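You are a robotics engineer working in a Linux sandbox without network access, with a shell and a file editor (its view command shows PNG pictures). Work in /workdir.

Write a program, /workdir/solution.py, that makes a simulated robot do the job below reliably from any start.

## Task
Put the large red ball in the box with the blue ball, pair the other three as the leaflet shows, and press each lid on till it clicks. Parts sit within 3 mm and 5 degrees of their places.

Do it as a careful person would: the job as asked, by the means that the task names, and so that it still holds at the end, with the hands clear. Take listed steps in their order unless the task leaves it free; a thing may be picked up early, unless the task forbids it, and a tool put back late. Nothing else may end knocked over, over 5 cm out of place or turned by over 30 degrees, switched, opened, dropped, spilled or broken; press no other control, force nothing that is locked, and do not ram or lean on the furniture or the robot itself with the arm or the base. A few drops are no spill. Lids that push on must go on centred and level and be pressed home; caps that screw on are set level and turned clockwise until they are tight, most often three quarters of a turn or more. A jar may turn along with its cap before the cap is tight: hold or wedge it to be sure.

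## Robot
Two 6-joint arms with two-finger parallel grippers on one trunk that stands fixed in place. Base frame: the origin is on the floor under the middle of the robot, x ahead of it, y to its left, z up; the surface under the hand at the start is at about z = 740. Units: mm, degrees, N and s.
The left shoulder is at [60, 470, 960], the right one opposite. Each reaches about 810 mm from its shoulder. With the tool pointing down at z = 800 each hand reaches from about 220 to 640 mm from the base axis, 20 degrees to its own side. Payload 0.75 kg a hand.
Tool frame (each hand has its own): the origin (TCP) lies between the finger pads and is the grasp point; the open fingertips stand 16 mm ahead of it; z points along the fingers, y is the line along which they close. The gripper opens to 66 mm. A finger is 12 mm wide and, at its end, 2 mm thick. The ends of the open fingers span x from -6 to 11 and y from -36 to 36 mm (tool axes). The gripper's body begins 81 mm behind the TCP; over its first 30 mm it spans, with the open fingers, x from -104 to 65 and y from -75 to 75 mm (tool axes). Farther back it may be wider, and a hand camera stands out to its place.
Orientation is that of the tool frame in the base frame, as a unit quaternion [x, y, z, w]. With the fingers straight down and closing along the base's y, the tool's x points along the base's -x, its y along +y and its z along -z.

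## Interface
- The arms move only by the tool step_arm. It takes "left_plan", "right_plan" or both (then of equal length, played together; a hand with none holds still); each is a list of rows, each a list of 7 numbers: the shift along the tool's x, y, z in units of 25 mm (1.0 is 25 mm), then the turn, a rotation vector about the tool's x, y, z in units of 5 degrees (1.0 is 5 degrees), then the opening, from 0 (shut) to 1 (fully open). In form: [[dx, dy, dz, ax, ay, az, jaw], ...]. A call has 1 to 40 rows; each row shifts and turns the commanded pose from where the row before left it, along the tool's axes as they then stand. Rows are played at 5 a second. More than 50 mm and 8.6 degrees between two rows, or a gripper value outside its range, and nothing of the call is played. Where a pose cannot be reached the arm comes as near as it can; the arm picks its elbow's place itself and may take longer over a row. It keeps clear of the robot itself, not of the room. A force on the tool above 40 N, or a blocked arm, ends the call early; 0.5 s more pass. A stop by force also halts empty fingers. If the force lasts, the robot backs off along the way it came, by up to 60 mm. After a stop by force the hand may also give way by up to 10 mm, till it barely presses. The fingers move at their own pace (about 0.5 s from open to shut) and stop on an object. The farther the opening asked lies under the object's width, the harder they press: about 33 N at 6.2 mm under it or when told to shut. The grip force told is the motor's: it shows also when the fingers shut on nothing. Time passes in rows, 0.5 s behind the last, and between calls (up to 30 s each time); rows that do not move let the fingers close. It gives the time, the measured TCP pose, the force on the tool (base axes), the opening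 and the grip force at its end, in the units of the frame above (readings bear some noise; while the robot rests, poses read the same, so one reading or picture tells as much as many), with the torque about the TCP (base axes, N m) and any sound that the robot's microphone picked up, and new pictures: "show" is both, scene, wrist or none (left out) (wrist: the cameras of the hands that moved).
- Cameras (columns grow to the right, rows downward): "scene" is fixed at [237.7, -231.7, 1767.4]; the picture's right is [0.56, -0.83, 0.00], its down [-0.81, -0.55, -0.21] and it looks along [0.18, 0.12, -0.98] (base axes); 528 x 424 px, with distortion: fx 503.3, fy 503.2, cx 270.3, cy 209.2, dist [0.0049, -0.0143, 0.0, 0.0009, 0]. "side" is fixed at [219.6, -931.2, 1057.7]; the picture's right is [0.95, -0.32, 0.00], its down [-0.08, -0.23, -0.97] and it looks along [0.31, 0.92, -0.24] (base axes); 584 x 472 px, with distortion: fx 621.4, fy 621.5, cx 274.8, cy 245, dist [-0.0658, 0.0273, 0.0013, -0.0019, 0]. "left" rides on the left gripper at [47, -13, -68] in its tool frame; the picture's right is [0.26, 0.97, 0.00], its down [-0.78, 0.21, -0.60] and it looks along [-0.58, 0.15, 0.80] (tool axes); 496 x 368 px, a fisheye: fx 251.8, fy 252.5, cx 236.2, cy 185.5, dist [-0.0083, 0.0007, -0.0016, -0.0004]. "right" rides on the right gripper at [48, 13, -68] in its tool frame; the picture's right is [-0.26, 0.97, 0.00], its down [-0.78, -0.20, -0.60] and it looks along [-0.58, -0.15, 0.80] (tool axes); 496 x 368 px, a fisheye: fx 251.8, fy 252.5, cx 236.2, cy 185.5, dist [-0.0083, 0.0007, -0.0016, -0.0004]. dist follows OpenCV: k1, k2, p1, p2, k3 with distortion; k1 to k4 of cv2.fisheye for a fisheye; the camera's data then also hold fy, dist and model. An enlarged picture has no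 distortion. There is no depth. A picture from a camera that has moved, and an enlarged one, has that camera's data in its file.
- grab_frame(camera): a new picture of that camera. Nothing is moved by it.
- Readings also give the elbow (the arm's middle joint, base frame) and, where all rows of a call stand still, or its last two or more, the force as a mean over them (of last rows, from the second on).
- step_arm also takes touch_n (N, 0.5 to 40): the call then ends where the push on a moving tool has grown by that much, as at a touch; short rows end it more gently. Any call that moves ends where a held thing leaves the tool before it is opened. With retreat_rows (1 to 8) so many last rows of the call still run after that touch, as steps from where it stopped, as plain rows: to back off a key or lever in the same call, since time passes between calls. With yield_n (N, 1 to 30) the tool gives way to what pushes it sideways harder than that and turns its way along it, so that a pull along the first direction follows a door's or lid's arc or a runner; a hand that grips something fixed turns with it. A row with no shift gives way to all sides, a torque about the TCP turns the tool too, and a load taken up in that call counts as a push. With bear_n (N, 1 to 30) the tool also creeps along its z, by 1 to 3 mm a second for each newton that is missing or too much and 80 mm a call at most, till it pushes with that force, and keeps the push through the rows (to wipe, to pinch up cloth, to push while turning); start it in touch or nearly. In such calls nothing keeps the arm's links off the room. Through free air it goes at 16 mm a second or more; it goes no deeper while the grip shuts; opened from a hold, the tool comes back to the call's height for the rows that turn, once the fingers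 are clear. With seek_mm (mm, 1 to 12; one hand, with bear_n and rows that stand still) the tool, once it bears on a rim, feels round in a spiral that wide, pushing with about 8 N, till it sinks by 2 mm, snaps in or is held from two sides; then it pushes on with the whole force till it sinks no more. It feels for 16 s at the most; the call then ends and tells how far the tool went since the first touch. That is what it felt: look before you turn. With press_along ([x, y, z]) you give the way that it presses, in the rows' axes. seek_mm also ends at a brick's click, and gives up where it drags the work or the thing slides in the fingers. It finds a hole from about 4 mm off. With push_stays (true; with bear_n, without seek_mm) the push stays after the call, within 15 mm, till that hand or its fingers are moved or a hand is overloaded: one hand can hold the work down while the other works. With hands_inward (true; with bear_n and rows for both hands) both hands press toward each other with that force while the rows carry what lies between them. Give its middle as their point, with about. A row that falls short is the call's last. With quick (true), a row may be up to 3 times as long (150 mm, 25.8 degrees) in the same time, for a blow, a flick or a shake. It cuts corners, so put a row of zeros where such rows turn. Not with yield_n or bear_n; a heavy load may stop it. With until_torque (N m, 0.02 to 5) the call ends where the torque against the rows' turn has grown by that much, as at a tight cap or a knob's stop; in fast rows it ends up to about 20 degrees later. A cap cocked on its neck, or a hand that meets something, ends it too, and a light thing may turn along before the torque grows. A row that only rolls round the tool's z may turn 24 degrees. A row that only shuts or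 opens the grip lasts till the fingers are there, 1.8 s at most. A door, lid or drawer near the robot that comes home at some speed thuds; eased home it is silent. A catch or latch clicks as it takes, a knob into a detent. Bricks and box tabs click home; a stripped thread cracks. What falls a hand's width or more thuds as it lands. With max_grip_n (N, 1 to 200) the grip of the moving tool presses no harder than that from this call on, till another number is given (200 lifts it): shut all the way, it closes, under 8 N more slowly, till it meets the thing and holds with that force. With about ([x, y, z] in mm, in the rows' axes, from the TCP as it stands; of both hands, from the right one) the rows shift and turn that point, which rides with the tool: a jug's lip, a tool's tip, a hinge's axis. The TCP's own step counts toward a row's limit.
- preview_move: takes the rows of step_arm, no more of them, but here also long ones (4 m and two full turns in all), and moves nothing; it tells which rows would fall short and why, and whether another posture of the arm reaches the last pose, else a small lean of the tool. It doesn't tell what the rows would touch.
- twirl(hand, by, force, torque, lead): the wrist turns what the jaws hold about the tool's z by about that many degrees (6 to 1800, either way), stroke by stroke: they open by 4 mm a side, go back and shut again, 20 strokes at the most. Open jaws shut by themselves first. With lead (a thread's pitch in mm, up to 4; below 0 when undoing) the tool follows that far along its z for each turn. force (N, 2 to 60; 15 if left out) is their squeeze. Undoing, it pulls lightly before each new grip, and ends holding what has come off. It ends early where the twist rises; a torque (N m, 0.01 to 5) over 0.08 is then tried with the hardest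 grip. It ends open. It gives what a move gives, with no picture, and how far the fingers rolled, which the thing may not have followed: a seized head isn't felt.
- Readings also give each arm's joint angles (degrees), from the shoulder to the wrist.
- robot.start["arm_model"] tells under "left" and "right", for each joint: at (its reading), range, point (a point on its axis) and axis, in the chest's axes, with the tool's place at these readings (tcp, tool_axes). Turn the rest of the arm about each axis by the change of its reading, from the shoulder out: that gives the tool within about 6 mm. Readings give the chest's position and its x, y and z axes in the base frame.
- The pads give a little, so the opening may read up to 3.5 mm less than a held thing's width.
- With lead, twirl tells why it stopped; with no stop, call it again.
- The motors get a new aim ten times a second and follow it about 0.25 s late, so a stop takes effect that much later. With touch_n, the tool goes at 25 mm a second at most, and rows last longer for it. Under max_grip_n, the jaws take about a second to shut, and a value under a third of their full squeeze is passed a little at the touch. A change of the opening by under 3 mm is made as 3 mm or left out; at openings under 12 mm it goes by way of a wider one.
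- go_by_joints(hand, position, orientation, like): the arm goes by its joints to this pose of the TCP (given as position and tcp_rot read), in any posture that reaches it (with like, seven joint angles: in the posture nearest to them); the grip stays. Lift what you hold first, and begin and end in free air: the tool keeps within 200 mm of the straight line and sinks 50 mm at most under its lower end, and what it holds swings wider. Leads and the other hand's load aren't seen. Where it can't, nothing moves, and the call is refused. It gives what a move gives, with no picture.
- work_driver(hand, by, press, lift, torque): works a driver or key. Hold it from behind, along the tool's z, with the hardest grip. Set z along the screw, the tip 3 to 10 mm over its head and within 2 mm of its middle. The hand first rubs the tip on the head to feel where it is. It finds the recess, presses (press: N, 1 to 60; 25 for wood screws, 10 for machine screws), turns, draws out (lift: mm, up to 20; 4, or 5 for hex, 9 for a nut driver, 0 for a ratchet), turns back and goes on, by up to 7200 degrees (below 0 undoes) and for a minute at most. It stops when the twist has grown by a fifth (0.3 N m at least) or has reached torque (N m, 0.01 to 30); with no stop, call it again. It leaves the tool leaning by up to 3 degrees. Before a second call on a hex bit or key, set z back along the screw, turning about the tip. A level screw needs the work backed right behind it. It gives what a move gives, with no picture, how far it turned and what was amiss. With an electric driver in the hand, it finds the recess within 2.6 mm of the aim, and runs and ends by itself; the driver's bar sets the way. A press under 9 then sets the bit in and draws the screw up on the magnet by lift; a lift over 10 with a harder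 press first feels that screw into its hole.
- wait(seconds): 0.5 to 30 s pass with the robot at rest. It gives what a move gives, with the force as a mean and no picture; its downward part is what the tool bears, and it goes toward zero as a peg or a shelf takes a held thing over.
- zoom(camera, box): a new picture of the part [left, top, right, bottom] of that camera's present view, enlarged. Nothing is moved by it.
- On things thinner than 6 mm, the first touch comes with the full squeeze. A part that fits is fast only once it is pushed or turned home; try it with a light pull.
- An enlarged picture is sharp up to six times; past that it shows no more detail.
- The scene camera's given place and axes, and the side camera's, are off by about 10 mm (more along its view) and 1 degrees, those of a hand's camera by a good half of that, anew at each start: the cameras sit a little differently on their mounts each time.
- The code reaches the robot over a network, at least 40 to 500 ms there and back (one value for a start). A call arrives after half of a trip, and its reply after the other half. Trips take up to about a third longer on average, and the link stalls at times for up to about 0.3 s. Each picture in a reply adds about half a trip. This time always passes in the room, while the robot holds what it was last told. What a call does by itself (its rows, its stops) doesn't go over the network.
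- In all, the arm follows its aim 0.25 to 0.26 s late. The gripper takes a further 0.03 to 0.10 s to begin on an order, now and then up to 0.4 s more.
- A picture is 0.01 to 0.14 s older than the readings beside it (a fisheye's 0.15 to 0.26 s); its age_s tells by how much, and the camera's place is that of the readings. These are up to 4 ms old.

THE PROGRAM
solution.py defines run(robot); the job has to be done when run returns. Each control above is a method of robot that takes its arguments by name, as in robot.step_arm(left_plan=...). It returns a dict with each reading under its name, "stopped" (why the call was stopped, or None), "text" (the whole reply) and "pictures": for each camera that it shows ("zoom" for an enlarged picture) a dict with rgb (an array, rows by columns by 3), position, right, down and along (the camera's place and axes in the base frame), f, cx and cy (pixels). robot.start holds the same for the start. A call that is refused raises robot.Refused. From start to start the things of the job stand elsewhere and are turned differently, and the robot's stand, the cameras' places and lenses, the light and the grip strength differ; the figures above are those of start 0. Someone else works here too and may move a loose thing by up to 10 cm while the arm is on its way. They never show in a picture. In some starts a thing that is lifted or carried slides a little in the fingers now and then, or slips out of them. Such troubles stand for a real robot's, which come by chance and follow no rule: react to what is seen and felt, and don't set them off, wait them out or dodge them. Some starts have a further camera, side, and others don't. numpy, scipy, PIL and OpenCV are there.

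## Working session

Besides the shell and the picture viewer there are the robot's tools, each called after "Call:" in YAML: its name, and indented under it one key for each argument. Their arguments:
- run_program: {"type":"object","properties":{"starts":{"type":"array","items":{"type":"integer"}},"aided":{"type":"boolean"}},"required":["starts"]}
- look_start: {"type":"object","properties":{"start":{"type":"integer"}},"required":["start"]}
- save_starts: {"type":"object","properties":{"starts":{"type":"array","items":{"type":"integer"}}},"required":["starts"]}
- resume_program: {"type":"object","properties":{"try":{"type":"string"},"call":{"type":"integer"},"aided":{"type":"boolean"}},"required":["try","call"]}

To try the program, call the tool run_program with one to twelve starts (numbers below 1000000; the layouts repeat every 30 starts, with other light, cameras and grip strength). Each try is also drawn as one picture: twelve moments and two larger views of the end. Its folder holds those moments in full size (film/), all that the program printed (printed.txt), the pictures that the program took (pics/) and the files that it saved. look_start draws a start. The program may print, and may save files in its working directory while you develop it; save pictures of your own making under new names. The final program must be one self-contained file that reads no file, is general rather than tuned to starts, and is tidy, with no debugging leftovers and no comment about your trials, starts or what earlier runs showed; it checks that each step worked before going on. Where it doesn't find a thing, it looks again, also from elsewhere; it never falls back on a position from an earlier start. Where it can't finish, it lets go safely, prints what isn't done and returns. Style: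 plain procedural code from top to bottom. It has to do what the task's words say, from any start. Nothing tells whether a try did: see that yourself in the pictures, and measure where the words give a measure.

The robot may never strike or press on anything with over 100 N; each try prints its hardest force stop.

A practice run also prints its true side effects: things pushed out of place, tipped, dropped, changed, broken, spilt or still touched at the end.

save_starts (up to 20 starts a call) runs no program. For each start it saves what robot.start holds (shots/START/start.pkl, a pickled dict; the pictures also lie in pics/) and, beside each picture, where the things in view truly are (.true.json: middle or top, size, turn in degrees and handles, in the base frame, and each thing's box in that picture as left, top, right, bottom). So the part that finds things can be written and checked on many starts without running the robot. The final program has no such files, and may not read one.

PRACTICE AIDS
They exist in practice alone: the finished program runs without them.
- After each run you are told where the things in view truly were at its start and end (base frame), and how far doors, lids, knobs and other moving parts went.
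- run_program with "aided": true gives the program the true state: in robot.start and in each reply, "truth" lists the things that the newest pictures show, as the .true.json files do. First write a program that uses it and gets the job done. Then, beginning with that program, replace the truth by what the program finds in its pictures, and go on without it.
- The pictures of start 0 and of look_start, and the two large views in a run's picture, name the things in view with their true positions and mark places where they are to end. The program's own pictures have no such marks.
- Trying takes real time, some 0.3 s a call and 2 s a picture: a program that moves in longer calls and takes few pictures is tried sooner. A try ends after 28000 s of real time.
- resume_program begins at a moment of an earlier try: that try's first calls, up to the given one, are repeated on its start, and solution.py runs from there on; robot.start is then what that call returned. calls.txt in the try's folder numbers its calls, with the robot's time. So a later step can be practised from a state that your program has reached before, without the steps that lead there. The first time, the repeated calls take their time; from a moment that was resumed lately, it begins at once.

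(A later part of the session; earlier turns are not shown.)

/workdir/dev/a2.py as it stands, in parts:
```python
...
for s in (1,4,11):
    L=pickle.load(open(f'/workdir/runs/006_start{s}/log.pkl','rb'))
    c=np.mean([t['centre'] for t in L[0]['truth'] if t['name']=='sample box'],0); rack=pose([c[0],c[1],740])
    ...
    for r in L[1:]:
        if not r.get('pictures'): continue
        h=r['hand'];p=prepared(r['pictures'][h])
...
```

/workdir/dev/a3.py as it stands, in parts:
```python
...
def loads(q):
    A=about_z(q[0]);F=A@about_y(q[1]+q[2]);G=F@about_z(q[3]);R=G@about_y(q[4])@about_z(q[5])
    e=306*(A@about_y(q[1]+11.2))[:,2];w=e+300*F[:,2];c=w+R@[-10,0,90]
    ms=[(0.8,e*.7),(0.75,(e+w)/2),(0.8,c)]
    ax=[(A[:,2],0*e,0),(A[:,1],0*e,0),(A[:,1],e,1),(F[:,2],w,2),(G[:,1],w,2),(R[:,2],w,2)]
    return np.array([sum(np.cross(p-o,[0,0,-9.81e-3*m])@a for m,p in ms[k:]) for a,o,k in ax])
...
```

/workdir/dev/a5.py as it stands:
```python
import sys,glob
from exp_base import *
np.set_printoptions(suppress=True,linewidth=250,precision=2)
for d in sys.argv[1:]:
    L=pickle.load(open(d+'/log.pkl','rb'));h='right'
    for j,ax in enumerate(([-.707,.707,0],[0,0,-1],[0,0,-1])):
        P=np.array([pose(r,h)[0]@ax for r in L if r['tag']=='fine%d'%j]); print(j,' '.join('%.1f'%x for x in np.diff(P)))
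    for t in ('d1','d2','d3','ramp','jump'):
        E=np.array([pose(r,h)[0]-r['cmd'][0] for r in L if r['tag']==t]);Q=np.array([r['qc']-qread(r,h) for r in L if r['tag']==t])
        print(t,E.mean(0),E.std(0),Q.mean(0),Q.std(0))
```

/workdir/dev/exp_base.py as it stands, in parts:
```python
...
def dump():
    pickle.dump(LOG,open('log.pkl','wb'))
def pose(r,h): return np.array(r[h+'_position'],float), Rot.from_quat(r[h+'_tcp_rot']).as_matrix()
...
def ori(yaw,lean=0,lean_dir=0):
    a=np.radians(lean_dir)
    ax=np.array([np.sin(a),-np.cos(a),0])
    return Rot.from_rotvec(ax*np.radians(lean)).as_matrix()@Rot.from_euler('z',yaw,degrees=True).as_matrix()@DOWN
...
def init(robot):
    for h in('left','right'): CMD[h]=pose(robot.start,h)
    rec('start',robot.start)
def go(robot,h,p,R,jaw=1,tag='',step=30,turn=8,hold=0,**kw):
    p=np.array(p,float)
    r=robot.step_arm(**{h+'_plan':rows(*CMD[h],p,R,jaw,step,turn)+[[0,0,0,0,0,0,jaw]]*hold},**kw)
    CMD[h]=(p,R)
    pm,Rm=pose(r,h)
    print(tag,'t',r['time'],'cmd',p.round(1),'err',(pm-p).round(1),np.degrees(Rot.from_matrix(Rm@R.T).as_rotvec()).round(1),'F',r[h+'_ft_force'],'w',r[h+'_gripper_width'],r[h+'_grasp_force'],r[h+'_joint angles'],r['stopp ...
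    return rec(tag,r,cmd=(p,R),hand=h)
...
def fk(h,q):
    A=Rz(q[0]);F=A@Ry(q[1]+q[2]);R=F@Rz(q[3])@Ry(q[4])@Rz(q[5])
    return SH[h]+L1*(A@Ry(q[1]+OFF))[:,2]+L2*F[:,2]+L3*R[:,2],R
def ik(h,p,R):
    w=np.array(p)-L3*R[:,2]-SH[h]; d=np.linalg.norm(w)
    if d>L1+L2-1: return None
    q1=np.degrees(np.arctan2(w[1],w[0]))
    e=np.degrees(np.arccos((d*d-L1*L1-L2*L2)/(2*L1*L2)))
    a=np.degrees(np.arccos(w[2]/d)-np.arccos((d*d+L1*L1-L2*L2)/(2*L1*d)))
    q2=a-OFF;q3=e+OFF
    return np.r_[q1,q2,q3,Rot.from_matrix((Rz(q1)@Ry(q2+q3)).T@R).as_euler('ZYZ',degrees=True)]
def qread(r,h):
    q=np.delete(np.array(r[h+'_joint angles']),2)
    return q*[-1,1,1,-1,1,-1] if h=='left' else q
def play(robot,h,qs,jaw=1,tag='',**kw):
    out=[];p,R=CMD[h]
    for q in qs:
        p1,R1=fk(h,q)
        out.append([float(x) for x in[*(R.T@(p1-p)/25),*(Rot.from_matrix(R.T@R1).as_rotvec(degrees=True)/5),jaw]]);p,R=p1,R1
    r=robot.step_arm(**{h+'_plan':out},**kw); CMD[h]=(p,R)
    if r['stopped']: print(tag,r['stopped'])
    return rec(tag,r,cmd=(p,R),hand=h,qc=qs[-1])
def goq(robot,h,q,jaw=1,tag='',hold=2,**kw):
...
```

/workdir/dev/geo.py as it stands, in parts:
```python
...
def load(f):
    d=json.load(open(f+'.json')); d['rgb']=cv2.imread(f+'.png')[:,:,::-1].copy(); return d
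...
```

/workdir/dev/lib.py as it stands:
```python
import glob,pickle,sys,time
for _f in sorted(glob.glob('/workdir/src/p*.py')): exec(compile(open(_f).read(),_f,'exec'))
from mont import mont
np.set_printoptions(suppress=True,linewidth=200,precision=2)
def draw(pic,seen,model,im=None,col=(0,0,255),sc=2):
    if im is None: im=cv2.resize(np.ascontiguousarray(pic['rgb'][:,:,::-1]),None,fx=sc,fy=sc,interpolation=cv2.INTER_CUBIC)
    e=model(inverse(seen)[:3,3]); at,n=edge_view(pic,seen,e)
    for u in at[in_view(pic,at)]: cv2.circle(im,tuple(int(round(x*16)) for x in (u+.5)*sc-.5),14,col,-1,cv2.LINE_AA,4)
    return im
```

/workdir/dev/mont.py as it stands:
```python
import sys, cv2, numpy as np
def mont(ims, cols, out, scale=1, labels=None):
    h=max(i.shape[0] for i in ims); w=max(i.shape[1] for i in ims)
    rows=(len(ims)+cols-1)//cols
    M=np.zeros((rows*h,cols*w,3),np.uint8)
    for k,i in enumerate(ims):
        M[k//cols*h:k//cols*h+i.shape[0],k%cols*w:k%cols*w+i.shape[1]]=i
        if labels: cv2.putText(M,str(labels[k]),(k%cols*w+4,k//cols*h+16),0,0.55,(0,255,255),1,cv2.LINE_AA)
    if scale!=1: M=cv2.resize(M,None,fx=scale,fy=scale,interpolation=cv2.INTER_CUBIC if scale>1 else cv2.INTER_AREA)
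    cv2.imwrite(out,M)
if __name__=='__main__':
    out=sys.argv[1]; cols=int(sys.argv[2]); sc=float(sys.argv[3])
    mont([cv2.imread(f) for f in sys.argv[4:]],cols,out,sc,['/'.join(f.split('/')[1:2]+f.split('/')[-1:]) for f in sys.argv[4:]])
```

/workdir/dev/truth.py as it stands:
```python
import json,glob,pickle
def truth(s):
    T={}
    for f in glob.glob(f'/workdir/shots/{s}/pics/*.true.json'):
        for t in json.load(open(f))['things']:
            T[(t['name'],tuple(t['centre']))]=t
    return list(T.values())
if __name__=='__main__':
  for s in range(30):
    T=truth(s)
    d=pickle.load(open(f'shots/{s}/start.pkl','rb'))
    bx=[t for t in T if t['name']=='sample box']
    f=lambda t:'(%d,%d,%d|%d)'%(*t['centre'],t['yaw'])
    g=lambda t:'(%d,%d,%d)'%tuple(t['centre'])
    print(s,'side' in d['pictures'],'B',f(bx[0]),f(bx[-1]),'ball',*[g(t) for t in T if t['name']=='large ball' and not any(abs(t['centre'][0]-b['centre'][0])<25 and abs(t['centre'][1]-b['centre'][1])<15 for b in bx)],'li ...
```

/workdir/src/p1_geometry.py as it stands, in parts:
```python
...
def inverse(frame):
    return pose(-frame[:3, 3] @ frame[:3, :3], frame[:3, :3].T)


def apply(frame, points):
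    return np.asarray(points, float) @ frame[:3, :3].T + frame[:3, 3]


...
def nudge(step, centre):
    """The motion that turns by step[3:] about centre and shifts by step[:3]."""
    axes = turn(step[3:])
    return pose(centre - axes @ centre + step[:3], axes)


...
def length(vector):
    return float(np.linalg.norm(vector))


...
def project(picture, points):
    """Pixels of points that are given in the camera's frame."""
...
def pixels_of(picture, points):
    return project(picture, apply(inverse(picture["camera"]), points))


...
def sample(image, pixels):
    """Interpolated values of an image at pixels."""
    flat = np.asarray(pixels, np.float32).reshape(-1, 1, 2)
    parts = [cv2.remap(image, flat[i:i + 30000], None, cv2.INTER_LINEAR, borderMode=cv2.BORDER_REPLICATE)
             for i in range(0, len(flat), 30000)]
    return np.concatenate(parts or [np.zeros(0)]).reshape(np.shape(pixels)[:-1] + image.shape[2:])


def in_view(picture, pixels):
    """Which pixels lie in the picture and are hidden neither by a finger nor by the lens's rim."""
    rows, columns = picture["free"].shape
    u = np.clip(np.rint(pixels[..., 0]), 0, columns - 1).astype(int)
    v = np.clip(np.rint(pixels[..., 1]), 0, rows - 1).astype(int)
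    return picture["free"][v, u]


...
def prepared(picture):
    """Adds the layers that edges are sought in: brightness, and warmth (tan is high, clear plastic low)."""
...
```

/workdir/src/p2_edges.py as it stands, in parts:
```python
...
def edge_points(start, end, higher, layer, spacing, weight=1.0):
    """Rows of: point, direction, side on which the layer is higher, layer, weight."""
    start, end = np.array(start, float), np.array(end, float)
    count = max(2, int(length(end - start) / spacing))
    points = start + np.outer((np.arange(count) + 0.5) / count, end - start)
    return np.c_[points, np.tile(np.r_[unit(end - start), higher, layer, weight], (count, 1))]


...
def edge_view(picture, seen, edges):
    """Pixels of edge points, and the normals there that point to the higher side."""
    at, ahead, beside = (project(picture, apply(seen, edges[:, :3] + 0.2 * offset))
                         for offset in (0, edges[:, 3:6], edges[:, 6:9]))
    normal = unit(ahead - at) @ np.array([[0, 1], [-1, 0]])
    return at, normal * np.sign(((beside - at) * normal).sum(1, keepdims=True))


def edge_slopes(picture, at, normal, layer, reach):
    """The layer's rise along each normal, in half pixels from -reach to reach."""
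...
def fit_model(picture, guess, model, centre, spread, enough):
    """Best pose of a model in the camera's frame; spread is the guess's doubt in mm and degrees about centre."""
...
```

Call:
run_program:
  starts: [0,4]
  aided: true

```text
start 0: the program crashed; ended at 279 s after 159 calls; force stops 0; side effects: none; picture: runs/008_start0/film.png
truly, at the start (base frame, mm): sample box middle [485.0, 30.0, 759.0], turned -90.0 degrees; large ball middle [502.0, 30.0, 763.0], turned -90.0 degrees; sample box middle [485.0, -50.0, 759.0], turned -90.0 degrees; large ball middle [502.0, -50.0, 763.0], turned -90.0 degrees; sample box middle [485.0, -130.0, 759.0], turned -90.0 degrees; large ball middle [502.0, -130.0, 763.0], turned -90.0 degrees; sample box middle [485.0, -210.0, 759.0], turned -90.0 degrees; large ball middle [502.0, -210.0, 763.0], turned -90.0 degrees; large ball middle [326.0, -252.0, 751.0], turned 107.0 degrees; large ball middle [266.0, -34.0, 751.0], turned -162.0 degrees; large ball middle [393.0, -124.0, 751.0], turned -92.0 degrees; large ball middle [416.0, 63.0, 759.0], turned 115.0 degrees; box lid middle [492.0, 176.0, 749.0], turned -94.0 degrees; box lid middle [320.0, -156.0, 749.0], turned -69.0 degrees; box lid middle [413.0, -344.0, 749.0], turned 77.0 degrees; box lid middle [529.0, -318.0, 749.0], turned 5.0 degrees
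truly, at the end (base frame, mm): sample box middle [485.0, 30.0, 759.0], turned -90.0 degrees; large ball middle [502.0, 30.0, 763.0], turned -90.0 degrees; sample box middle [485.0, -50.0, 759.0], turned -90.0 degrees; large ball middle [502.0, -50.0, 763.0], turned -90.0 degrees; sample box middle [485.0, -130.0, 759.0], turned -90.0 degrees; large ball middle [502.0, -130.0, 763.0], turned -90.0 degrees; sample box middle [485.0, -210.0, 759.0], turned -90.0 degrees; large ball middle [502.0, -210.0, 763.0], turned -90.0 degrees; large ball middle [326.0, -252.0, 751.0], turned 107.0 degrees; large ball middle [266.0, -34.0, 751.0], turned -162.0 degrees; large ball middle [393.0, -124.0, 751.0], turned -92.0 degrees; large ball middle [416.0, 63.0, 759.0], turned 115.0 degrees; box lid middle [492.0, 176.0, 749.0], turned -94.0 degrees; box lid middle [320.0, -156.0, 749.0], turned -69.0 degrees; box lid middle [413.0, -344.0, 749.0], turned 77.0 degrees; box lid middle [529.0, -318.0, 749.0], turned 5.0 degrees
Traceback (most recent call last):
  File "solution.py", line 81, in run
    for t in T: play(robot,h,[t+A*(1-i/38)*(-1)**i for i in range(39)],tag='d3')
                ~~~~^^^^^^^^^^^^^^^^^^^^^^^^^^^^^^^^^^^^^^^^^^^^^^^^^^^^^^^^^^^^
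  File "solution.py", line 56, in play
    r=robot.step_arm(**{h+'_plan':out},**kw); CMD[h]=(p,R)
Refused: row 2 steps farther than a row can; nothing moved

start 4: the program crashed; ended at 278 s after 159 calls; force stops 0; side effects: none; picture: runs/008_start4/film.png
truly, at the start (base frame, mm): sample box middle [535.0, 80.0, 759.0], turned -90.0 degrees; large ball middle [552.0, 80.0, 763.0], turned -90.0 degrees; sample box middle [535.0, 0.0, 759.0], turned -90.0 degrees; large ball middle [552.0, 0.0, 763.0], turned -90.0 degrees; sample box middle [535.0, -80.0, 759.0], turned -90.0 degrees; large ball middle [552.0, -80.0, 763.0], turned -90.0 degrees; sample box middle [535.0, -160.0, 759.0], turned -90.0 degrees; large ball middle [552.0, -160.0, 763.0], turned -90.0 degrees; large ball middle [424.0, 24.0, 757.0], turned -26.0 degrees; large ball middle [452.0, 251.0, 751.0], turned -119.0 degrees; large ball middle [393.0, 143.0, 757.0], turned -180.0 degrees; large ball middle [527.0, 191.0, 751.0], turned -171.0 degrees; box lid middle [411.0, -83.0, 749.0], turned -85.0 degrees; box lid middle [434.0, -236.0, 749.0], turned 130.0 degrees; box lid middle [334.0, -313.0, 749.0], turned 97.0 degrees; box lid middle [594.0, -322.0, 749.0], turned -112.0 degrees
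truly, at the end (base frame, mm): sample box middle [535.0, 80.0, 759.0], turned -90.0 degrees; large ball middle [552.0, 80.0, 763.0], turned -90.0 degrees; sample box middle [535.0, 0.0, 759.0], turned -90.0 degrees; large ball middle [552.0, 0.0, 763.0], turned -90.0 degrees; sample box middle [535.0, -80.0, 759.0], turned -90.0 degrees; large ball middle [552.0, -80.0, 763.0], turned -90.0 degrees; sample box middle [535.0, -160.0, 759.0], turned -90.0 degrees; large ball middle [552.0, -160.0, 763.0], turned -90.0 degrees; large ball middle [424.0, 24.0, 757.0], turned -26.0 degrees; large ball middle [452.0, 251.0, 751.0], turned -119.0 degrees; large ball middle [393.0, 143.0, 757.0], turned -180.0 degrees; large ball middle [527.0, 191.0, 751.0], turned -171.0 degrees; box lid middle [411.0, -83.0, 749.0], turned -85.0 degrees; box lid middle [434.0, -236.0, 749.0], turned 130.0 degrees; box lid middle [334.0, -313.0, 749.0], turned 97.0 degrees; box lid middle [594.0, -322.0, 749.0], turned -112.0 degrees
Traceback (most recent call last):
  File "solution.py", line 81, in run
    for t in T: play(robot,h,[t+A*(1-i/38)*(-1)**i for i in range(39)],tag='d3')
                ~~~~^^^^^^^^^^^^^^^^^^^^^^^^^^^^^^^^^^^^^^^^^^^^^^^^^^^^^^^^^^^^
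  File "solution.py", line 56, in play
    r=robot.step_arm(**{h+'_plan':out},**kw); CMD[h]=(p,R)
Refused: row 2 steps farther than a row can; nothing moved
```

```bash
cd /workdir/dev; python3 a5.py ../runs/008*
```

```text
Traceback (most recent call last):
  File "/workdir/dev/a5.py", line 5, in <module>
    L=pickle.load(open(d+'/log.pkl','rb'));h='right'
                  ~~~~^^^^^^^^^^^^^^^^^^^
FileNotFoundError: [Errno 2] No such file or directory: '../runs/008_start0/log.pkl'
```

```bash
cd /workdir; cat dev/exp_base.py - > solution.py <<'E'
def run(robot):
  try:
    init(robot); h='right'
    rng=np.random.default_rng(1)
    goq(robot,'left',ik('left',[330,400,950],ori(0)))
    q0=ik(h,[470,-60,830],ori(0,22))
    goq(robot,h,q0,tag='go')
    q=q0
    for j,d in ((0,.05),(1,.1),(2,.1)):
        for s in [1]*14+[-1]*26:
            q=q.copy();q[j]+=d*s;play(robot,h,[q],tag='fine%d'%j)
    T=[q0+rng.uniform(-.5,.5,6) for i in range(10)]
    A=np.array([.7,1.4,-1.1,.8,-.8,1.1])
    for t in T: play(robot,h,[t+A*(1-i/24)*(-1)**i*1.3 for i in range(25)],tag='d1')
    for t in T: play(robot,h,[t+A*(1-i/38)*(-1)**(i//2) for i in range(39)],tag='d2')
    for t in T: play(robot,h,[t+A*(1-i/38)*(-1)**i*1.6 for i in range(39)],tag='d3')
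    for j in range(3):
        for a in np.arange(.3,1.6,.1):
            for s in (1,-1): play(robot,h,[t+np.eye(6)[j]*A*a*s,t],tag='pulse%d'%j)
    for t in T: play(robot,h,[t-2*A]*3+[t-2*A*(1-i/10) for i in range(11)],tag='ramp')
    for t in T: play(robot,h,[t-2*A]*3+[t],tag='jump')
  finally: dump()
E
cat >> dev/a5.py <<'E'
    for j,ax in enumerate(([-.707,.707,0],[0,0,-1],[0,0,-1])):
        P=np.array([pose(r,h)[0]@ax for r in L if r['tag']=='pulse%d'%j]); print('pulse',j,' '.join('%.1f'%x for x in P-P[0]))
E
```

```text
(no output)
```

Call:
run_program:
  starts: [4]
  aided: true

```text
start 4: the program ran to its end; ended at 450 s after 250 calls; force stops 0; side effects: none; picture: runs/009_start4/film.png
truly, at the start (base frame, mm): sample box middle [535.0, 80.0, 759.0], turned -90.0 degrees; large ball middle [552.0, 80.0, 763.0], turned -90.0 degrees; sample box middle [535.0, 0.0, 759.0], turned -90.0 degrees; large ball middle [552.0, 0.0, 763.0], turned -90.0 degrees; sample box middle [535.0, -80.0, 759.0], turned -90.0 degrees; large ball middle [552.0, -80.0, 763.0], turned -90.0 degrees; sample box middle [535.0, -160.0, 759.0], turned -90.0 degrees; large ball middle [552.0, -160.0, 763.0], turned -90.0 degrees; large ball middle [424.0, 24.0, 757.0], turned -26.0 degrees; large ball middle [452.0, 251.0, 751.0], turned -119.0 degrees; large ball middle [393.0, 143.0, 757.0], turned -180.0 degrees; large ball middle [527.0, 191.0, 751.0], turned -171.0 degrees; box lid middle [411.0, -83.0, 749.0], turned -85.0 degrees; box lid middle [434.0, -236.0, 749.0], turned 130.0 degrees; box lid middle [334.0, -313.0, 749.0], turned 97.0 degrees; box lid middle [594.0, -322.0, 749.0], turned -112.0 degrees
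truly, at the end (base frame, mm): sample box middle [535.0, 80.0, 759.0], turned -90.0 degrees; large ball middle [552.0, 80.0, 763.0], turned -90.0 degrees; sample box middle [535.0, 0.0, 759.0], turned -90.0 degrees; large ball middle [552.0, 0.0, 763.0], turned -90.0 degrees; sample box middle [535.0, -80.0, 759.0], turned -90.0 degrees; large ball middle [552.0, -80.0, 763.0], turned -90.0 degrees; sample box middle [535.0, -160.0, 759.0], turned -90.0 degrees; large ball middle [552.0, -160.0, 763.0], turned -90.0 degrees; large ball middle [424.0, 24.0, 757.0], turned -26.0 degrees; large ball middle [452.0, 251.0, 751.0], turned -119.0 degrees; large ball middle [393.0, 143.0, 757.0], turned -180.0 degrees; large ball middle [527.0, 191.0, 751.0], turned -171.0 degrees; box lid middle [411.0, -83.0, 749.0], turned -85.0 degrees; box lid middle [434.0, -236.0, 749.0], turned 130.0 degrees; box lid middle [334.0, -313.0, 749.0], turned 97.0 degrees; box lid middle [594.0, -322.0, 749.0], turned -112.0 degrees
```

```bash
cd /workdir/dev; python3 a5.py ../runs/009*
```

```text
0 0.6 0.5 0.2 0.1 1.5 0.3 1.2 0.1 0.6 0.0 1.3 0.5 0.1 0.1 0.0 0.0 0.1 0.1 0.1 0.2 0.1 -0.1 -1.2 -0.1 -0.1 0.0 -0.7 -0.1 -0.7 -0.1 -0.9 -0.1 -1.3 0.1 -0.9 -0.2 -0.1 -1.3 -0.1
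1 0.1 0.0 0.4 0.0 0.1 0.6 0.7 0.8 0.5 2.3 1.8 0.5 -0.3 0.1 0.2 0.2 0.3 -0.4 0.1 0.0 0.3 -0.2 -0.7 0.0 -0.1 0.0 0.0 -0.1 -0.6 -0.6 -0.1 -0.1 0.0 -0.3 -0.9 -5.3 -0.1 -0.2 -1.0
2 -0.3 0.2 0.8 0.5 -0.2 -0.1 0.1 -0.3 0.2 0.7 0.2 0.8 2.3 -0.1 -0.2 -0.2 -0.2 -2.0 -0.3 -2.3 -0.7 0.2 -1.3 -0.9 -1.1 -0.4 -0.1 -0.1 -1.3 -0.1 -0.9 -0.2 -1.1 -0.5 0.0 -0.2 -1.2 -0.6 -0.2
d1 [-2.47 -0.67 -6.09] [0.61 0.4  1.21] [-0.08 -0.71  0.3  -0.42 -0.61  0.17] [0.04 0.11 0.18 0.1  0.2  0.13]
d2 [-3.14 -1.43 -5.74] [0.56 0.6  0.78] [-0.1  -0.4  -0.23 -0.3  -0.28  0.11] [0.09 0.08 0.16 0.09 0.15 0.12]
d3 [-3.26 -1.83 -5.52] [0.45 0.46 0.75] [-0.06 -0.28 -0.44 -0.36 -0.16  0.17] [0.06 0.09 0.08 0.13 0.17 0.14]
ramp [-0.1  -5.52 -0.84] [0.4  0.54 0.46] [ 0.39  0.34 -0.71 -0.35 -0.29  0.84] [0.06 0.09 0.18 0.1  0.11 0.16]
jump [-1.01 -5.22 -1.1 ] [0.47 0.6  0.49] [ 0.25  0.37 -0.8  -0.15 -0.35  0.92] [0.06 0.13 0.22 0.11 0.15 0.17]
pulse 0 0.0 0.1 0.0 -0.1 0.0 -0.1 0.0 -0.4 1.3 -0.6 -0.1 -1.1 2.0 -0.3 1.4 -2.3 2.8 -3.1 3.3 -3.0 2.5 -3.3 2.4 -2.1 3.0 -3.2
pulse 1 0.0 -0.6 -0.3 -0.7 -0.2 -0.5 -0.2 -0.1 0.7 0.8 0.9 0.4 2.4 2.3 2.8 1.2 3.3 -0.9 3.7 -2.2 4.0 -4.7 5.1 -2.5 5.2 -5.4
pulse 2 0.0 0.7 0.6 0.7 0.7 1.2 -0.7 1.0 0.8 2.4 1.8 3.5 0.9 2.3 0.5 4.0 0.1 3.2 1.4 4.2 1.3 5.8 0.0 3.8 1.2 4.4
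```

```bash
cd /workdir/dev; cat > f1.py <<'E'
from lib import *
import exp_base as eb
items=[]
for s in range(30):
    d=pickle.load(open(f'/workdir/shots/{s}/start.pkl','rb'))
    for h in HANDS: items.append(((s,h),prepared(d['pictures'][h]),pose(*eb.pose(d,h)),d[h+'_gripper_width']))
for s in (1,4,11):
    for r in pickle.load(open(f'/workdir/runs/006_start{s}/log.pkl','rb'))[1:]:
        if r['tag']=='cal' and 10<r[r['hand']+'_gripper_width']<60:
            h=r['hand'];items.append(((s,h),prepared(r['pictures'][h]),pose(*eb.pose(r,h)),r[h+'_gripper_width']))
def fe(w,v):
    a,b,c,d,t,g0,hw=v;P=[]
    for s in(-1,1):
        g=w/2+g0
        P+=[edge_points((hw+a,s*(g+t+d),-1),(hw+a*36,s*(g+t+d*36),-36),(0,s,0),0,1.),edge_points((-hw-b,s*(g+c),-1),(-hw-b*36,s*(g+c*36),-36),(-1,0,0),0,1.),edge_points((-hw+1,s*g,0),(hw-1,s*g,0),(0,0,1),0,.5)]
    return np.vstack([p[np.linspace(0,len(p)-1,n).round().astype(int)] for p,n in zip(P,[30,30,12]*2)])
def fe(w,v):
    a,b,c,d,t,g0,hw=v;P=[]
    def ep(p,q,hi,n): return edge_points(p,q,hi,0,length(np.subtract(p,q))/(n+.5))
    for s in(-1,1):
        g=w/2+g0
        P+=[ep((hw+a,s*(g+t+d),-1),(hw+a*36,s*(g+t+d*36),-36),(0,s,0),30),ep((-hw-b,s*(g+c),-1),(-hw-b*36,s*(g+c*36),-36),(-1,0,0),30),ep((-hw+1,s*g,0),(hw-1,s*g,0),(0,0,1),12)]
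    return np.vstack(P)
v0=np.array([.185,.40,.073,.41,1.7,0,5]);sv=np.array([.03,.03,.02,.02,.4,.3,.3]);v=v0.copy()
TIP=pose([3.3,0,16]);keys=sorted({i[0] for i in items});G={};S={}
for k,p,tool,w in items:
    if k not in G:
        G[k]=inverse(p['camera'])@tool@TIP
        S[k]=fit_model(p,G[k],lambda e:fe(w,v),[0,0,0],[4,4,4,1,1,1],.95)['seen']
for it in range(6):
    n=7+6*len(keys);A=np.zeros((n,n));b=np.zeros(n);rs=[]
    A[:7,:7]+=np.diag(sv**-2)*20;b[:7]-=(v-v0)/sv**2*20
    for i,k in enumerate(keys):
        sp=np.array([3,3,3,.5,.5,.5]);ix=7+6*i+np.arange(6);A[ix,ix]+=sp**-2;b[ix]-=gap(inverse(G[k])@S[k],np.eye(4))/sp**2
    for k,p,tool,w in items:
        e=fe(w,v);at,nr=edge_view(p,S[k],e);st,sl=edge_slopes(p,at,nr,e[:,9],4);j=sl[:,1:-1].argmax(1)+1;ii=np.arange(len(e))
        o=st[j]+.25*(sl[ii,j-1]-sl[ii,j+1])/np.minimum(sl[ii,j-1]-2*sl[ii,j]+sl[ii,j+1],-1e-3)
        W=np.clip(sl[ii,j]/.1,0,1)/(1+o*o)**2*in_view(p,at)
        J=np.stack([((project(p,apply(S[k],fe(w,v+.001*x)[:,:3]))-at)*nr).sum(1)/.001 for x in np.eye(7)]+[((project(p,apply(S[k]@nudge(.05*x,np.zeros(3)),e[:,:3]))-at)*nr).sum(1)/.05 for x in np.eye(6)],1)
        ix=np.r_[:7,7+6*keys.index(k)+np.arange(6)];A[np.ix_(ix,ix)]+=J.T@(J*W[:,None]);b[ix]+=J.T@(W*o);rs.append(np.median(np.abs(o)))
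    x=np.linalg.solve(A,b);v+=x[:7]
    for i,k in enumerate(keys): S[k]=S[k]@nudge(x[7+6*i:13+6*i],np.zeros(3))
print(v.round(3).tolist(),np.percentile(rs,[10,50,90,100]))
for h in HANDS:
    M=np.array([gap(inverse(G[k])@S[k],np.eye(4)) for k in keys if k[1]==h]);print(h,M.mean(0),M.std(0),np.abs(M).max(0))
an=[]
for k,p,tool,w in items[:60]:
    g=p['colour'].mean(2);yy,xx=np.mgrid[:100,:g.shape[1]];th=np.hypot((xx-p['cx'])/p['f'],(yy-p['cy'])/p['fy']);m=g[:100]<10
    an.append((np.percentile(th[m],1) if m.any() else 9,p['f'],p['cx'],p['cy']))
print(np.min(an,0),np.median(an,0),np.max(an,0))
E
python3 f1.py; cat > a6.py <<'E'
from lib import *
import exp_base as eb
exec(open('a3.py').read().split('for s,DD')[0].split("'rb'))")[1])
def jac(h,q):
    T=pose(*eb.fk(h,q));return np.array([gap(pose(*eb.fk(h,q+.01*e)),T)/.01 for e in np.eye(6)]).T*np.array([57.3e-3]*3+[1]*3)[:,None]
for d in ('006_start1','006_start4','006_start11'):
    L=pickle.load(open(f'/workdir/runs/{d}/log.pkl','rb'))
    for h in HANDS:
        R=[r for r in L[1:] if r['hand']==h];q=np.array([eb.qread(r,h) for r in R]);e=np.array([r['qc'] for r in R])-q;tau=np.array([loads(x) for x in q]);dq=np.diff(q,axis=0,prepend=q[:1])
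        o=[]
        for j in range(6):
            m=np.abs(dq[:,j])>2;s=np.sign(dq[m,j]);X=np.c_[s*0+1,tau[m,j],s,s*np.abs(tau[m,j])];c=np.linalg.solve(X.T@X+.02*np.eye(4),X.T@e[m,j]);o.append(' '.join('%.2f'%x for x in np.r_[c,(X@c-e[m,j]).std()]))
        print(d,h,' | '.join(o))
    T=np.array([jac(h,x).T@np.r_[r[h+'_ft_force'],r[h+'_ft_torque']] for x,r in zip(q,R)])
    print('  K',[np.linalg.lstsq(np.c_[e[:,j],tau[:,j],e[:,j]*0+1],T[:,j],rcond=None)[0][0].round(3).item() for j in range(6)],tau.min(0),tau.max(0))
E
python3 a6.py
```

```text
[0.202, 0.361, 0.099, 0.426, 1.932, -0.009, 4.897] [0.07 0.09 0.17 0.4 ]
left [-0.62  0.15  0.68  0.19 -0.13 -0.01] [3.85 3.73 5.74 0.27 0.34 0.33] [ 9.36  8.37 13.18  0.62  0.72  0.69]
right [ 0.67  0.95 -0.01  0.01 -0.07 -0.05] [4.77 3.66 5.7  0.31 0.27 0.36] [11.68  8.47 12.08  0.85  0.51  0.74]
[  1.08 251.8  236.2  185.5 ] [  1.11 251.8  236.2  185.5 ] [  1.11 251.8  236.2  185.5 ]
006_start1 left -0.02 0.00 0.12 0.00 0.18 | 0.45 -0.18 0.89 -0.02 0.30 | -3.15 0.68 1.84 -0.41 0.58 | -0.04 -0.99 0.16 0.02 0.16 | 0.21 -0.67 -0.00 2.17 0.33 | -0.04 0.15 0.39 0.39 0.23
006_start1 right -0.07 0.00 0.12 0.00 0.18 | -0.45 -0.10 -0.22 0.13 0.24 | 2.46 -0.96 2.41 -0.58 0.51 | -0.03 -0.22 0.16 -0.05 0.14 | 0.07 -0.56 0.11 0.09 0.35 | -0.04 -0.03 0.43 -0.19 0.20
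  K [-0.351, -0.033, -0.991, -0.128, -0.253, -0.072] [ 0.    3.2   2.93 -0.03 -0.09 -0.01] [0.   9.41 3.63 0.32 0.21 0.01]
006_start4 left 0.08 0.00 0.22 0.00 0.09 | -0.56 -0.08 -0.67 0.17 0.12 | -0.63 -0.02 0.53 0.02 0.27 | -0.02 -0.81 0.15 -0.29 0.13 | 0.08 -1.07 0.14 -0.09 0.18 | -0.11 -0.39 0.28 0.15 0.22
006_start4 right -0.05 0.00 0.12 0.00 0.13 | -0.27 -0.11 0.15 0.09 0.15 | -0.72 -0.03 -0.25 0.26 0.32 | 0.05 -1.00 0.10 0.03 0.19 | 0.25 -0.92 0.02 1.22 0.25 | 0.09 -0.41 0.36 -0.42 0.20
  K [-0.373, -0.184, -1.153, -0.069, 0.299, -0.049] [ 0.    3.21  2.95 -0.02 -0.09 -0.03] [0.   9.51 3.61 0.38 0.25 0.02]
006_start11 left 0.09 0.00 0.13 0.00 0.15 | 0.24 -0.19 0.50 0.04 0.20 | -1.92 0.42 -0.40 0.27 0.30 | -0.02 -0.40 0.17 0.33 0.16 | -0.01 -0.02 0.17 -0.15 0.21 | 0.06 -0.34 0.38 -0.06 0.42
006_start11 right -0.03 0.00 0.24 0.00 0.13 | -0.07 -0.15 0.15 0.09 0.20 | -1.98 0.46 -0.55 0.37 0.37 | -0.01 -0.59 0.10 0.26 0.13 | 0.11 -1.79 0.14 -0.37 0.33 | 0.06 -0.28 0.33 -0.34 0.22
  K [-0.266, -0.108, -1.057, -0.138, -0.111, -0.032] [ 0.    3.22  2.69 -0.05 -0.09 -0.02] [0.   9.32 3.52 0.39 0.16 0.02]
```

Call:
save_starts:
  starts: [30,31,32,33,34,35,36,37,38,39,40,41,42,43,44,45,46,47,48,49]

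```text
shots/30: start.pkl, pics/000_scene.true.json, pics/000_right.true.json, pics/000_left.true.json, pics/000_side.true.json
shots/31: start.pkl, pics/000_scene.true.json, pics/000_right.true.json, pics/000_left.true.json, pics/000_side.true.json
shots/32: start.pkl, pics/000_scene.true.json, pics/000_right.true.json, pics/000_left.true.json, pics/000_side.true.json
shots/33: start.pkl, pics/000_scene.true.json, pics/000_right.true.json, pics/000_left.true.json, pics/000_side.true.json
shots/34: start.pkl, pics/000_scene.true.json, pics/000_right.true.json, pics/000_left.true.json, pics/000_side.true.json
shots/35: start.pkl, pics/000_scene.true.json, pics/000_right.true.json, pics/000_left.true.json, pics/000_side.true.json
shots/36: start.pkl, pics/000_scene.true.json, pics/000_right.true.json, pics/000_left.true.json, pics/000_side.true.json
shots/37: start.pkl, pics/000_scene.true.json, pics/000_right.true.json, pics/000_left.true.json, pics/000_side.true.json
shots/38: start.pkl, pics/000_scene.true.json, pics/000_right.true.json, pics/000_left.true.json, pics/000_side.true.json
shots/39: start.pkl, pics/000_scene.true.json, pics/000_right.true.json, pics/000_left.true.json, pics/000_side.true.json
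shots/40: start.pkl, pics/000_scene.true.json, pics/000_right.true.json, pics/000_left.true.json, pics/000_side.true.json
shots/41: start.pkl, pics/000_scene.true.json, pics/000_right.true.json, pics/000_left.true.json, pics/000_side.true.json
shots/42: start.pkl, pics/000_scene.true.json, pics/000_right.true.json, pics/000_left.true.json, pics/000_side.true.json
shots/43: start.pkl, pics/000_scene.true.json, pics/000_right.true.json, pics/000_left.true.json, pics/000_side.true.json
shots/44: start.pkl, pics/000_scene.true.json, pics/000_right.true.json, pics/000_left.true.json, pics/000_side.true.json
shots/45: start.pkl, pics/000_scene.true.json, pics/000_right.true.json, pics/000_left.true.json, pics/000_side.true.json
shots/46: start.pkl, pics/000_scene.true.json, pics/000_right.true.json, pics/000_left.true.json, pics/000_side.true.json
shots/47: start.pkl, pics/000_scene.true.json, pics/000_right.true.json, pics/000_left.true.json, pics/000_side.true.json
shots/48: start.pkl, pics/000_scene.true.json, pics/000_right.true.json, pics/000_left.true.json, pics/000_side.true.json
shots/49: start.pkl, pics/000_scene.true.json, pics/000_right.true.json, pics/000_left.true.json, pics/000_side.true.json
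```

Call:
save_starts:
  starts: [50,51,52,53,54,55,56,57,58,59,60,61,62,63,64,65,66,67,68,69]

```text
shots/50: start.pkl, pics/000_scene.true.json, pics/000_right.true.json, pics/000_left.true.json, pics/000_side.true.json
shots/51: start.pkl, pics/000_scene.true.json, pics/000_right.true.json, pics/000_left.true.json, pics/000_side.true.json
shots/52: start.pkl, pics/000_scene.true.json, pics/000_right.true.json, pics/000_left.true.json, pics/000_side.true.json
shots/53: start.pkl, pics/000_scene.true.json, pics/000_right.true.json, pics/000_left.true.json, pics/000_side.true.json
shots/54: start.pkl, pics/000_scene.true.json, pics/000_right.true.json, pics/000_left.true.json, pics/000_side.true.json
shots/55: start.pkl, pics/000_scene.true.json, pics/000_right.true.json, pics/000_left.true.json, pics/000_side.true.json
shots/56: start.pkl, pics/000_scene.true.json, pics/000_right.true.json, pics/000_left.true.json, pics/000_side.true.json
shots/57: start.pkl, pics/000_scene.true.json, pics/000_right.true.json, pics/000_left.true.json, pics/000_side.true.json
shots/58: start.pkl, pics/000_scene.true.json, pics/000_right.true.json, pics/000_left.true.json, pics/000_side.true.json
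shots/59: start.pkl, pics/000_scene.true.json, pics/000_right.true.json, pics/000_left.true.json, pics/000_side.true.json
shots/60: start.pkl, pics/000_scene.true.json, pics/000_right.true.json, pics/000_left.true.json, pics/000_side.true.json
shots/61: start.pkl, pics/000_scene.true.json, pics/000_right.true.json, pics/000_left.true.json, pics/000_side.true.json
shots/62: start.pkl, pics/000_scene.true.json, pics/000_right.true.json, pics/000_left.true.json, pics/000_side.true.json
shots/63: start.pkl, pics/000_scene.true.json, pics/000_right.true.json, pics/000_left.true.json, pics/000_side.true.json
shots/64: start.pkl, pics/000_scene.true.json, pics/000_right.true.json, pics/000_left.true.json, pics/000_side.true.json
shots/65: start.pkl, pics/000_scene.true.json, pics/000_right.true.json, pics/000_left.true.json, pics/000_side.true.json
shots/66: start.pkl, pics/000_scene.true.json, pics/000_right.true.json, pics/000_left.true.json, pics/000_side.true.json
shots/67: start.pkl, pics/000_scene.true.json, pics/000_right.true.json, pics/000_left.true.json, pics/000_side.true.json
shots/68: start.pkl, pics/000_scene.true.json, pics/000_right.true.json, pics/000_left.true.json, pics/000_side.true.json
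shots/69: start.pkl, pics/000_scene.true.json, pics/000_right.true.json, pics/000_left.true.json, pics/000_side.true.json
```

Call:
save_starts:
  starts: [70,71,72,73,74,75,76,77,78,79,80,81,82,83,84,85,86,87,88,89]

```text
shots/70: start.pkl, pics/000_scene.true.json, pics/000_right.true.json, pics/000_left.true.json, pics/000_side.true.json
shots/71: start.pkl, pics/000_scene.true.json, pics/000_right.true.json, pics/000_left.true.json, pics/000_side.true.json
shots/72: start.pkl, pics/000_scene.true.json, pics/000_right.true.json, pics/000_left.true.json, pics/000_side.true.json
shots/73: start.pkl, pics/000_scene.true.json, pics/000_right.true.json, pics/000_left.true.json, pics/000_side.true.json
shots/74: start.pkl, pics/000_scene.true.json, pics/000_right.true.json, pics/000_left.true.json, pics/000_side.true.json
shots/75: start.pkl, pics/000_scene.true.json, pics/000_right.true.json, pics/000_left.true.json, pics/000_side.true.json
shots/76: start.pkl, pics/000_scene.true.json, pics/000_right.true.json, pics/000_left.true.json, pics/000_side.true.json
shots/77: start.pkl, pics/000_scene.true.json, pics/000_right.true.json, pics/000_left.true.json, pics/000_side.true.json
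shots/78: start.pkl, pics/000_scene.true.json, pics/000_right.true.json, pics/000_left.true.json, pics/000_side.true.json
shots/79: start.pkl, pics/000_scene.true.json, pics/000_right.true.json, pics/000_left.true.json, pics/000_side.true.json
shots/80: start.pkl, pics/000_scene.true.json, pics/000_right.true.json, pics/000_left.true.json, pics/000_side.true.json
shots/81: start.pkl, pics/000_scene.true.json, pics/000_right.true.json, pics/000_left.true.json, pics/000_side.true.json
shots/82: start.pkl, pics/000_scene.true.json, pics/000_right.true.json, pics/000_left.true.json, pics/000_side.true.json
shots/83: start.pkl, pics/000_scene.true.json, pics/000_right.true.json, pics/000_left.true.json, pics/000_side.true.json
shots/84: start.pkl, pics/000_scene.true.json, pics/000_right.true.json, pics/000_left.true.json, pics/000_side.true.json
shots/85: start.pkl, pics/000_scene.true.json, pics/000_right.true.json, pics/000_left.true.json, pics/000_side.true.json
shots/86: start.pkl, pics/000_scene.true.json, pics/000_right.true.json, pics/000_left.true.json, pics/000_side.true.json
shots/87: start.pkl, pics/000_scene.true.json, pics/000_right.true.json, pics/000_left.true.json, pics/000_side.true.json
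shots/88: start.pkl, pics/000_scene.true.json, pics/000_right.true.json, pics/000_left.true.json, pics/000_side.true.json
shots/89: start.pkl, pics/000_scene.true.json, pics/000_right.true.json, pics/000_left.true.json, pics/000_side.true.json
```

```bash
cd /workdir/dev; cat > s1.py <<'E'
from lib import *
from truth import truth
import matplotlib; matplotlib.use('Agg'); import matplotlib.pyplot as plt
fig,ax=plt.subplots(1,2,figsize=(15,7))
ims=[]
for s in range(90):
    d=pickle.load(open(f'/workdir/shots/{s}/start.pkl','rb'));p=prepared(d['pictures']['scene']);T=truth(s)
    b=np.array([t['centre'] for t in T if t['name']=='sample box']);rack=pose([b[0,0],b[:,1].max()-120,740])
    f=fit_model(p,inverse(p['camera'])@rack,rack_edges,[0,0,20],[15,15,15,.7,.7,1],.9);p['camera']=rack@inverse(f['seen'])
    X,Y=np.mgrid[900:100:-2,520:-480:-2];o=sample(p['colour'],pixels_of(p,np.dstack([X,Y,X*0+740])))
    if s<12: ims.append(o[:,:,::-1].astype(np.uint8))
    w=o[150:320,80:400].reshape(-1,3);g=w.mean(1);tb=np.median(w[(g>.6*np.percentile(g,75))&(w[:,0]>w[:,2])],0)
    for t in T:
        if t['name']=='sample box': continue
        a=np.random.default_rng(0).uniform(-5,5,(60,3))*[1,1,0]
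        c=np.median(sample(p['colour'],pixels_of(p,a+t['centre'])),0);r=c/tb;m=r.max()
        ax[0].scatter((r[0]-r[1])/m,(r[1]-r[2])/m,color=c/255,marker='s' if 'lid' in t['name'] else 'o',s=14,edgecolors='k',linewidths=.2);ax[1].scatter((r[2]-r[0])/m,m,color=c/255,marker='s' if 'lid' in t['name'] else 'o',s=14,edgecolors='k',linewidths=.2)
for a in ax:a.grid()
plt.tight_layout();plt.savefig('/workdir/tmp/a.png',dpi=85);mont(ims,4,'/workdir/tmp/b.png',.8)
E
python3 s1.py
```

```text
Traceback (most recent call last):
  File "/workdir/dev/s1.py", line 3, in <module>
    import matplotlib; matplotlib.use('Agg'); import matplotlib.pyplot as plt
    ^^^^^^^^^^^^^^^^^
ModuleNotFoundError: No module named 'matplotlib'
```

View /workdir/tmp/a.png

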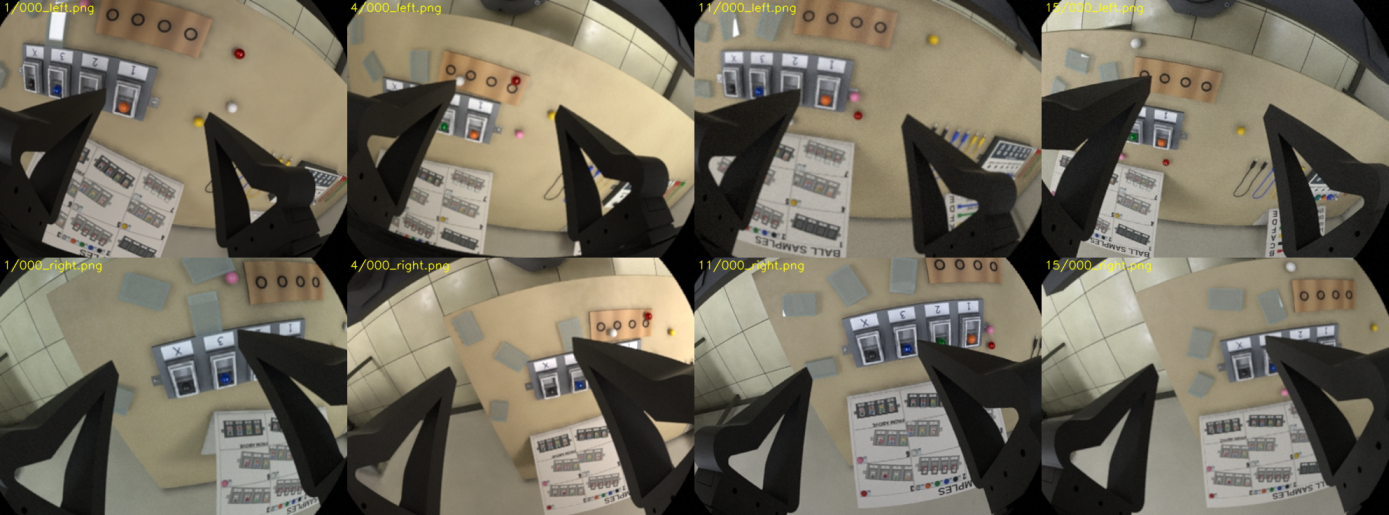

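View /workdir/tmp/b.png

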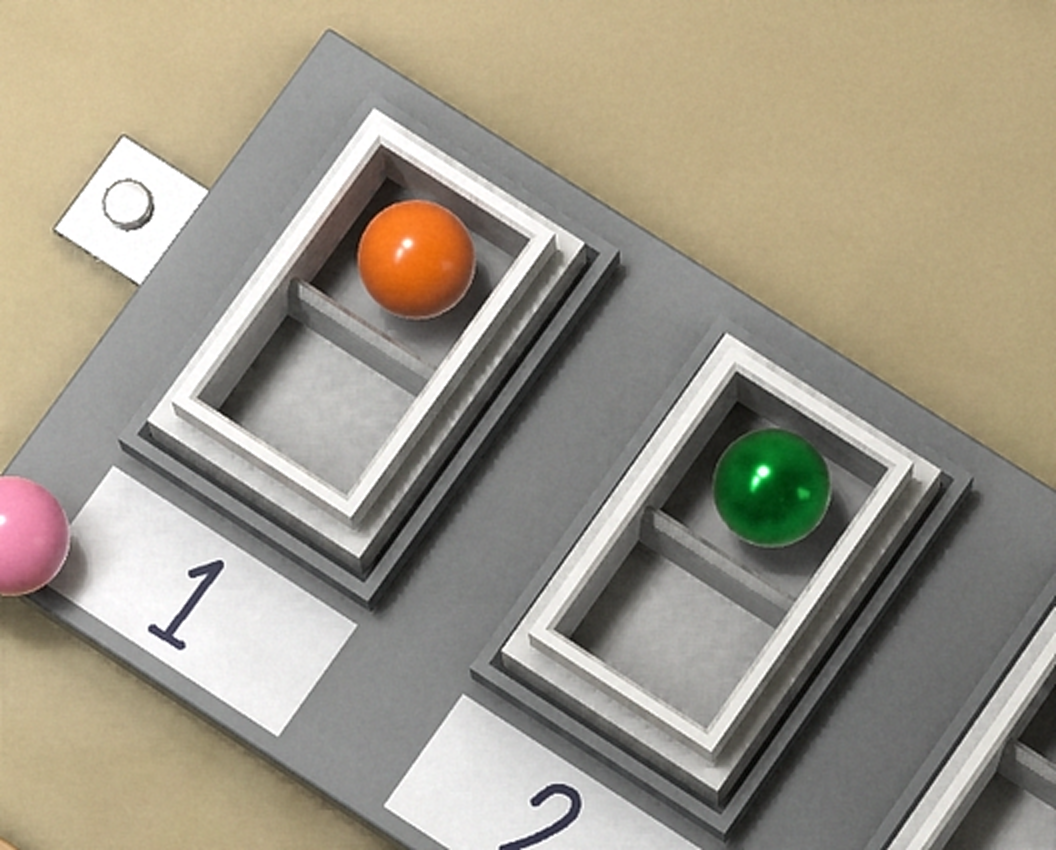

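```bash
cd /workdir/dev; rm -f ../tmp/[ab].png; python3 - <<'E'
s=open('s1.py').read().split('\n')
s=[l for l in s if 'plt' not in l and 'in ax' not in l and 'scatter' not in l]
s.insert(2,'C=[];CAM={}')
s='\n'.join(s)+"        C.append((t['name'],r,c))\n    CAM[s]=(p['camera'],rack,f['share'])\n"
s+='''
pickle.dump(CAM,open('/workdir/tmp/scenecams.pkl','wb'))
print(np.sort([v[2] for v in CAM.values()])[:10])
ref=dict(red=[1,.05,.05],yellow=[1,.9,.2],pink=[1,.65,1],white=[.7,.75,1],orange=[1,.55,.25],green=[.05,1,.3],blue=[.05,.2,1],black=[.7,.75,1],lid=[.75,.9,1])
G={k:[] for k in ref}
for n,r,c in C:
    k='lid' if 'lid' in n and r.max()>.6 else min(list(ref)[:7],key=lambda k:length(r/r.max()-ref[k]))
    if k=='white' and r.max()<.9:k='black'
    G[k].append(np.r_[r/r.max(),r.max()])
for k,v in G.items(): print(k,len(v),*np.percentile(v,[3,50,97],axis=0))
mont(ims,4,'/workdir/tmp/b.png',.8)
'''
open('s1.py','w').write(s)
E
python3 s1.py
```

```text
[0.58 0.59 0.6  0.6  0.6  0.6  0.61 0.62 0.63 0.63]
red 63 [1.   0.11 0.1  0.65] [1.   0.18 0.18 0.8 ] [1.   0.24 0.26 0.96]
yellow 85 [1.   0.9  0.18 1.03] [1.   0.92 0.25 1.31] [1.   0.94 0.32 1.51]
pink 93 [0.94 0.63 0.87 0.23] [0.98 0.65 1.   1.36] [1.   0.92 1.   1.63]
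white 86 [0.74 0.81 1.   1.32] [0.76 0.83 1.   1.65] [0.8  0.86 1.   2.01]
orange 105 [1.   0.25 0.26 0.54] [1.   0.55 0.31 1.28] [1.   0.57 0.55 1.41]
green 89 [0.09 1.   0.38 0.5 ] [0.15 1.   0.48 0.64] [0.25 1.   0.58 0.76]
blue 90 [0.08 0.3  1.   0.79] [0.13 0.34 1.   1.01] [0.19 0.38 1.   1.18]
black 156 [0.7  0.78 1.   0.16] [0.75 0.82 1.   0.38] [0.85 0.9  1.   0.5 ]
lid 313 [0.77 0.87 1.   0.88] [0.81 0.89 1.   1.03] [0.85 0.92 1.   1.13]
```

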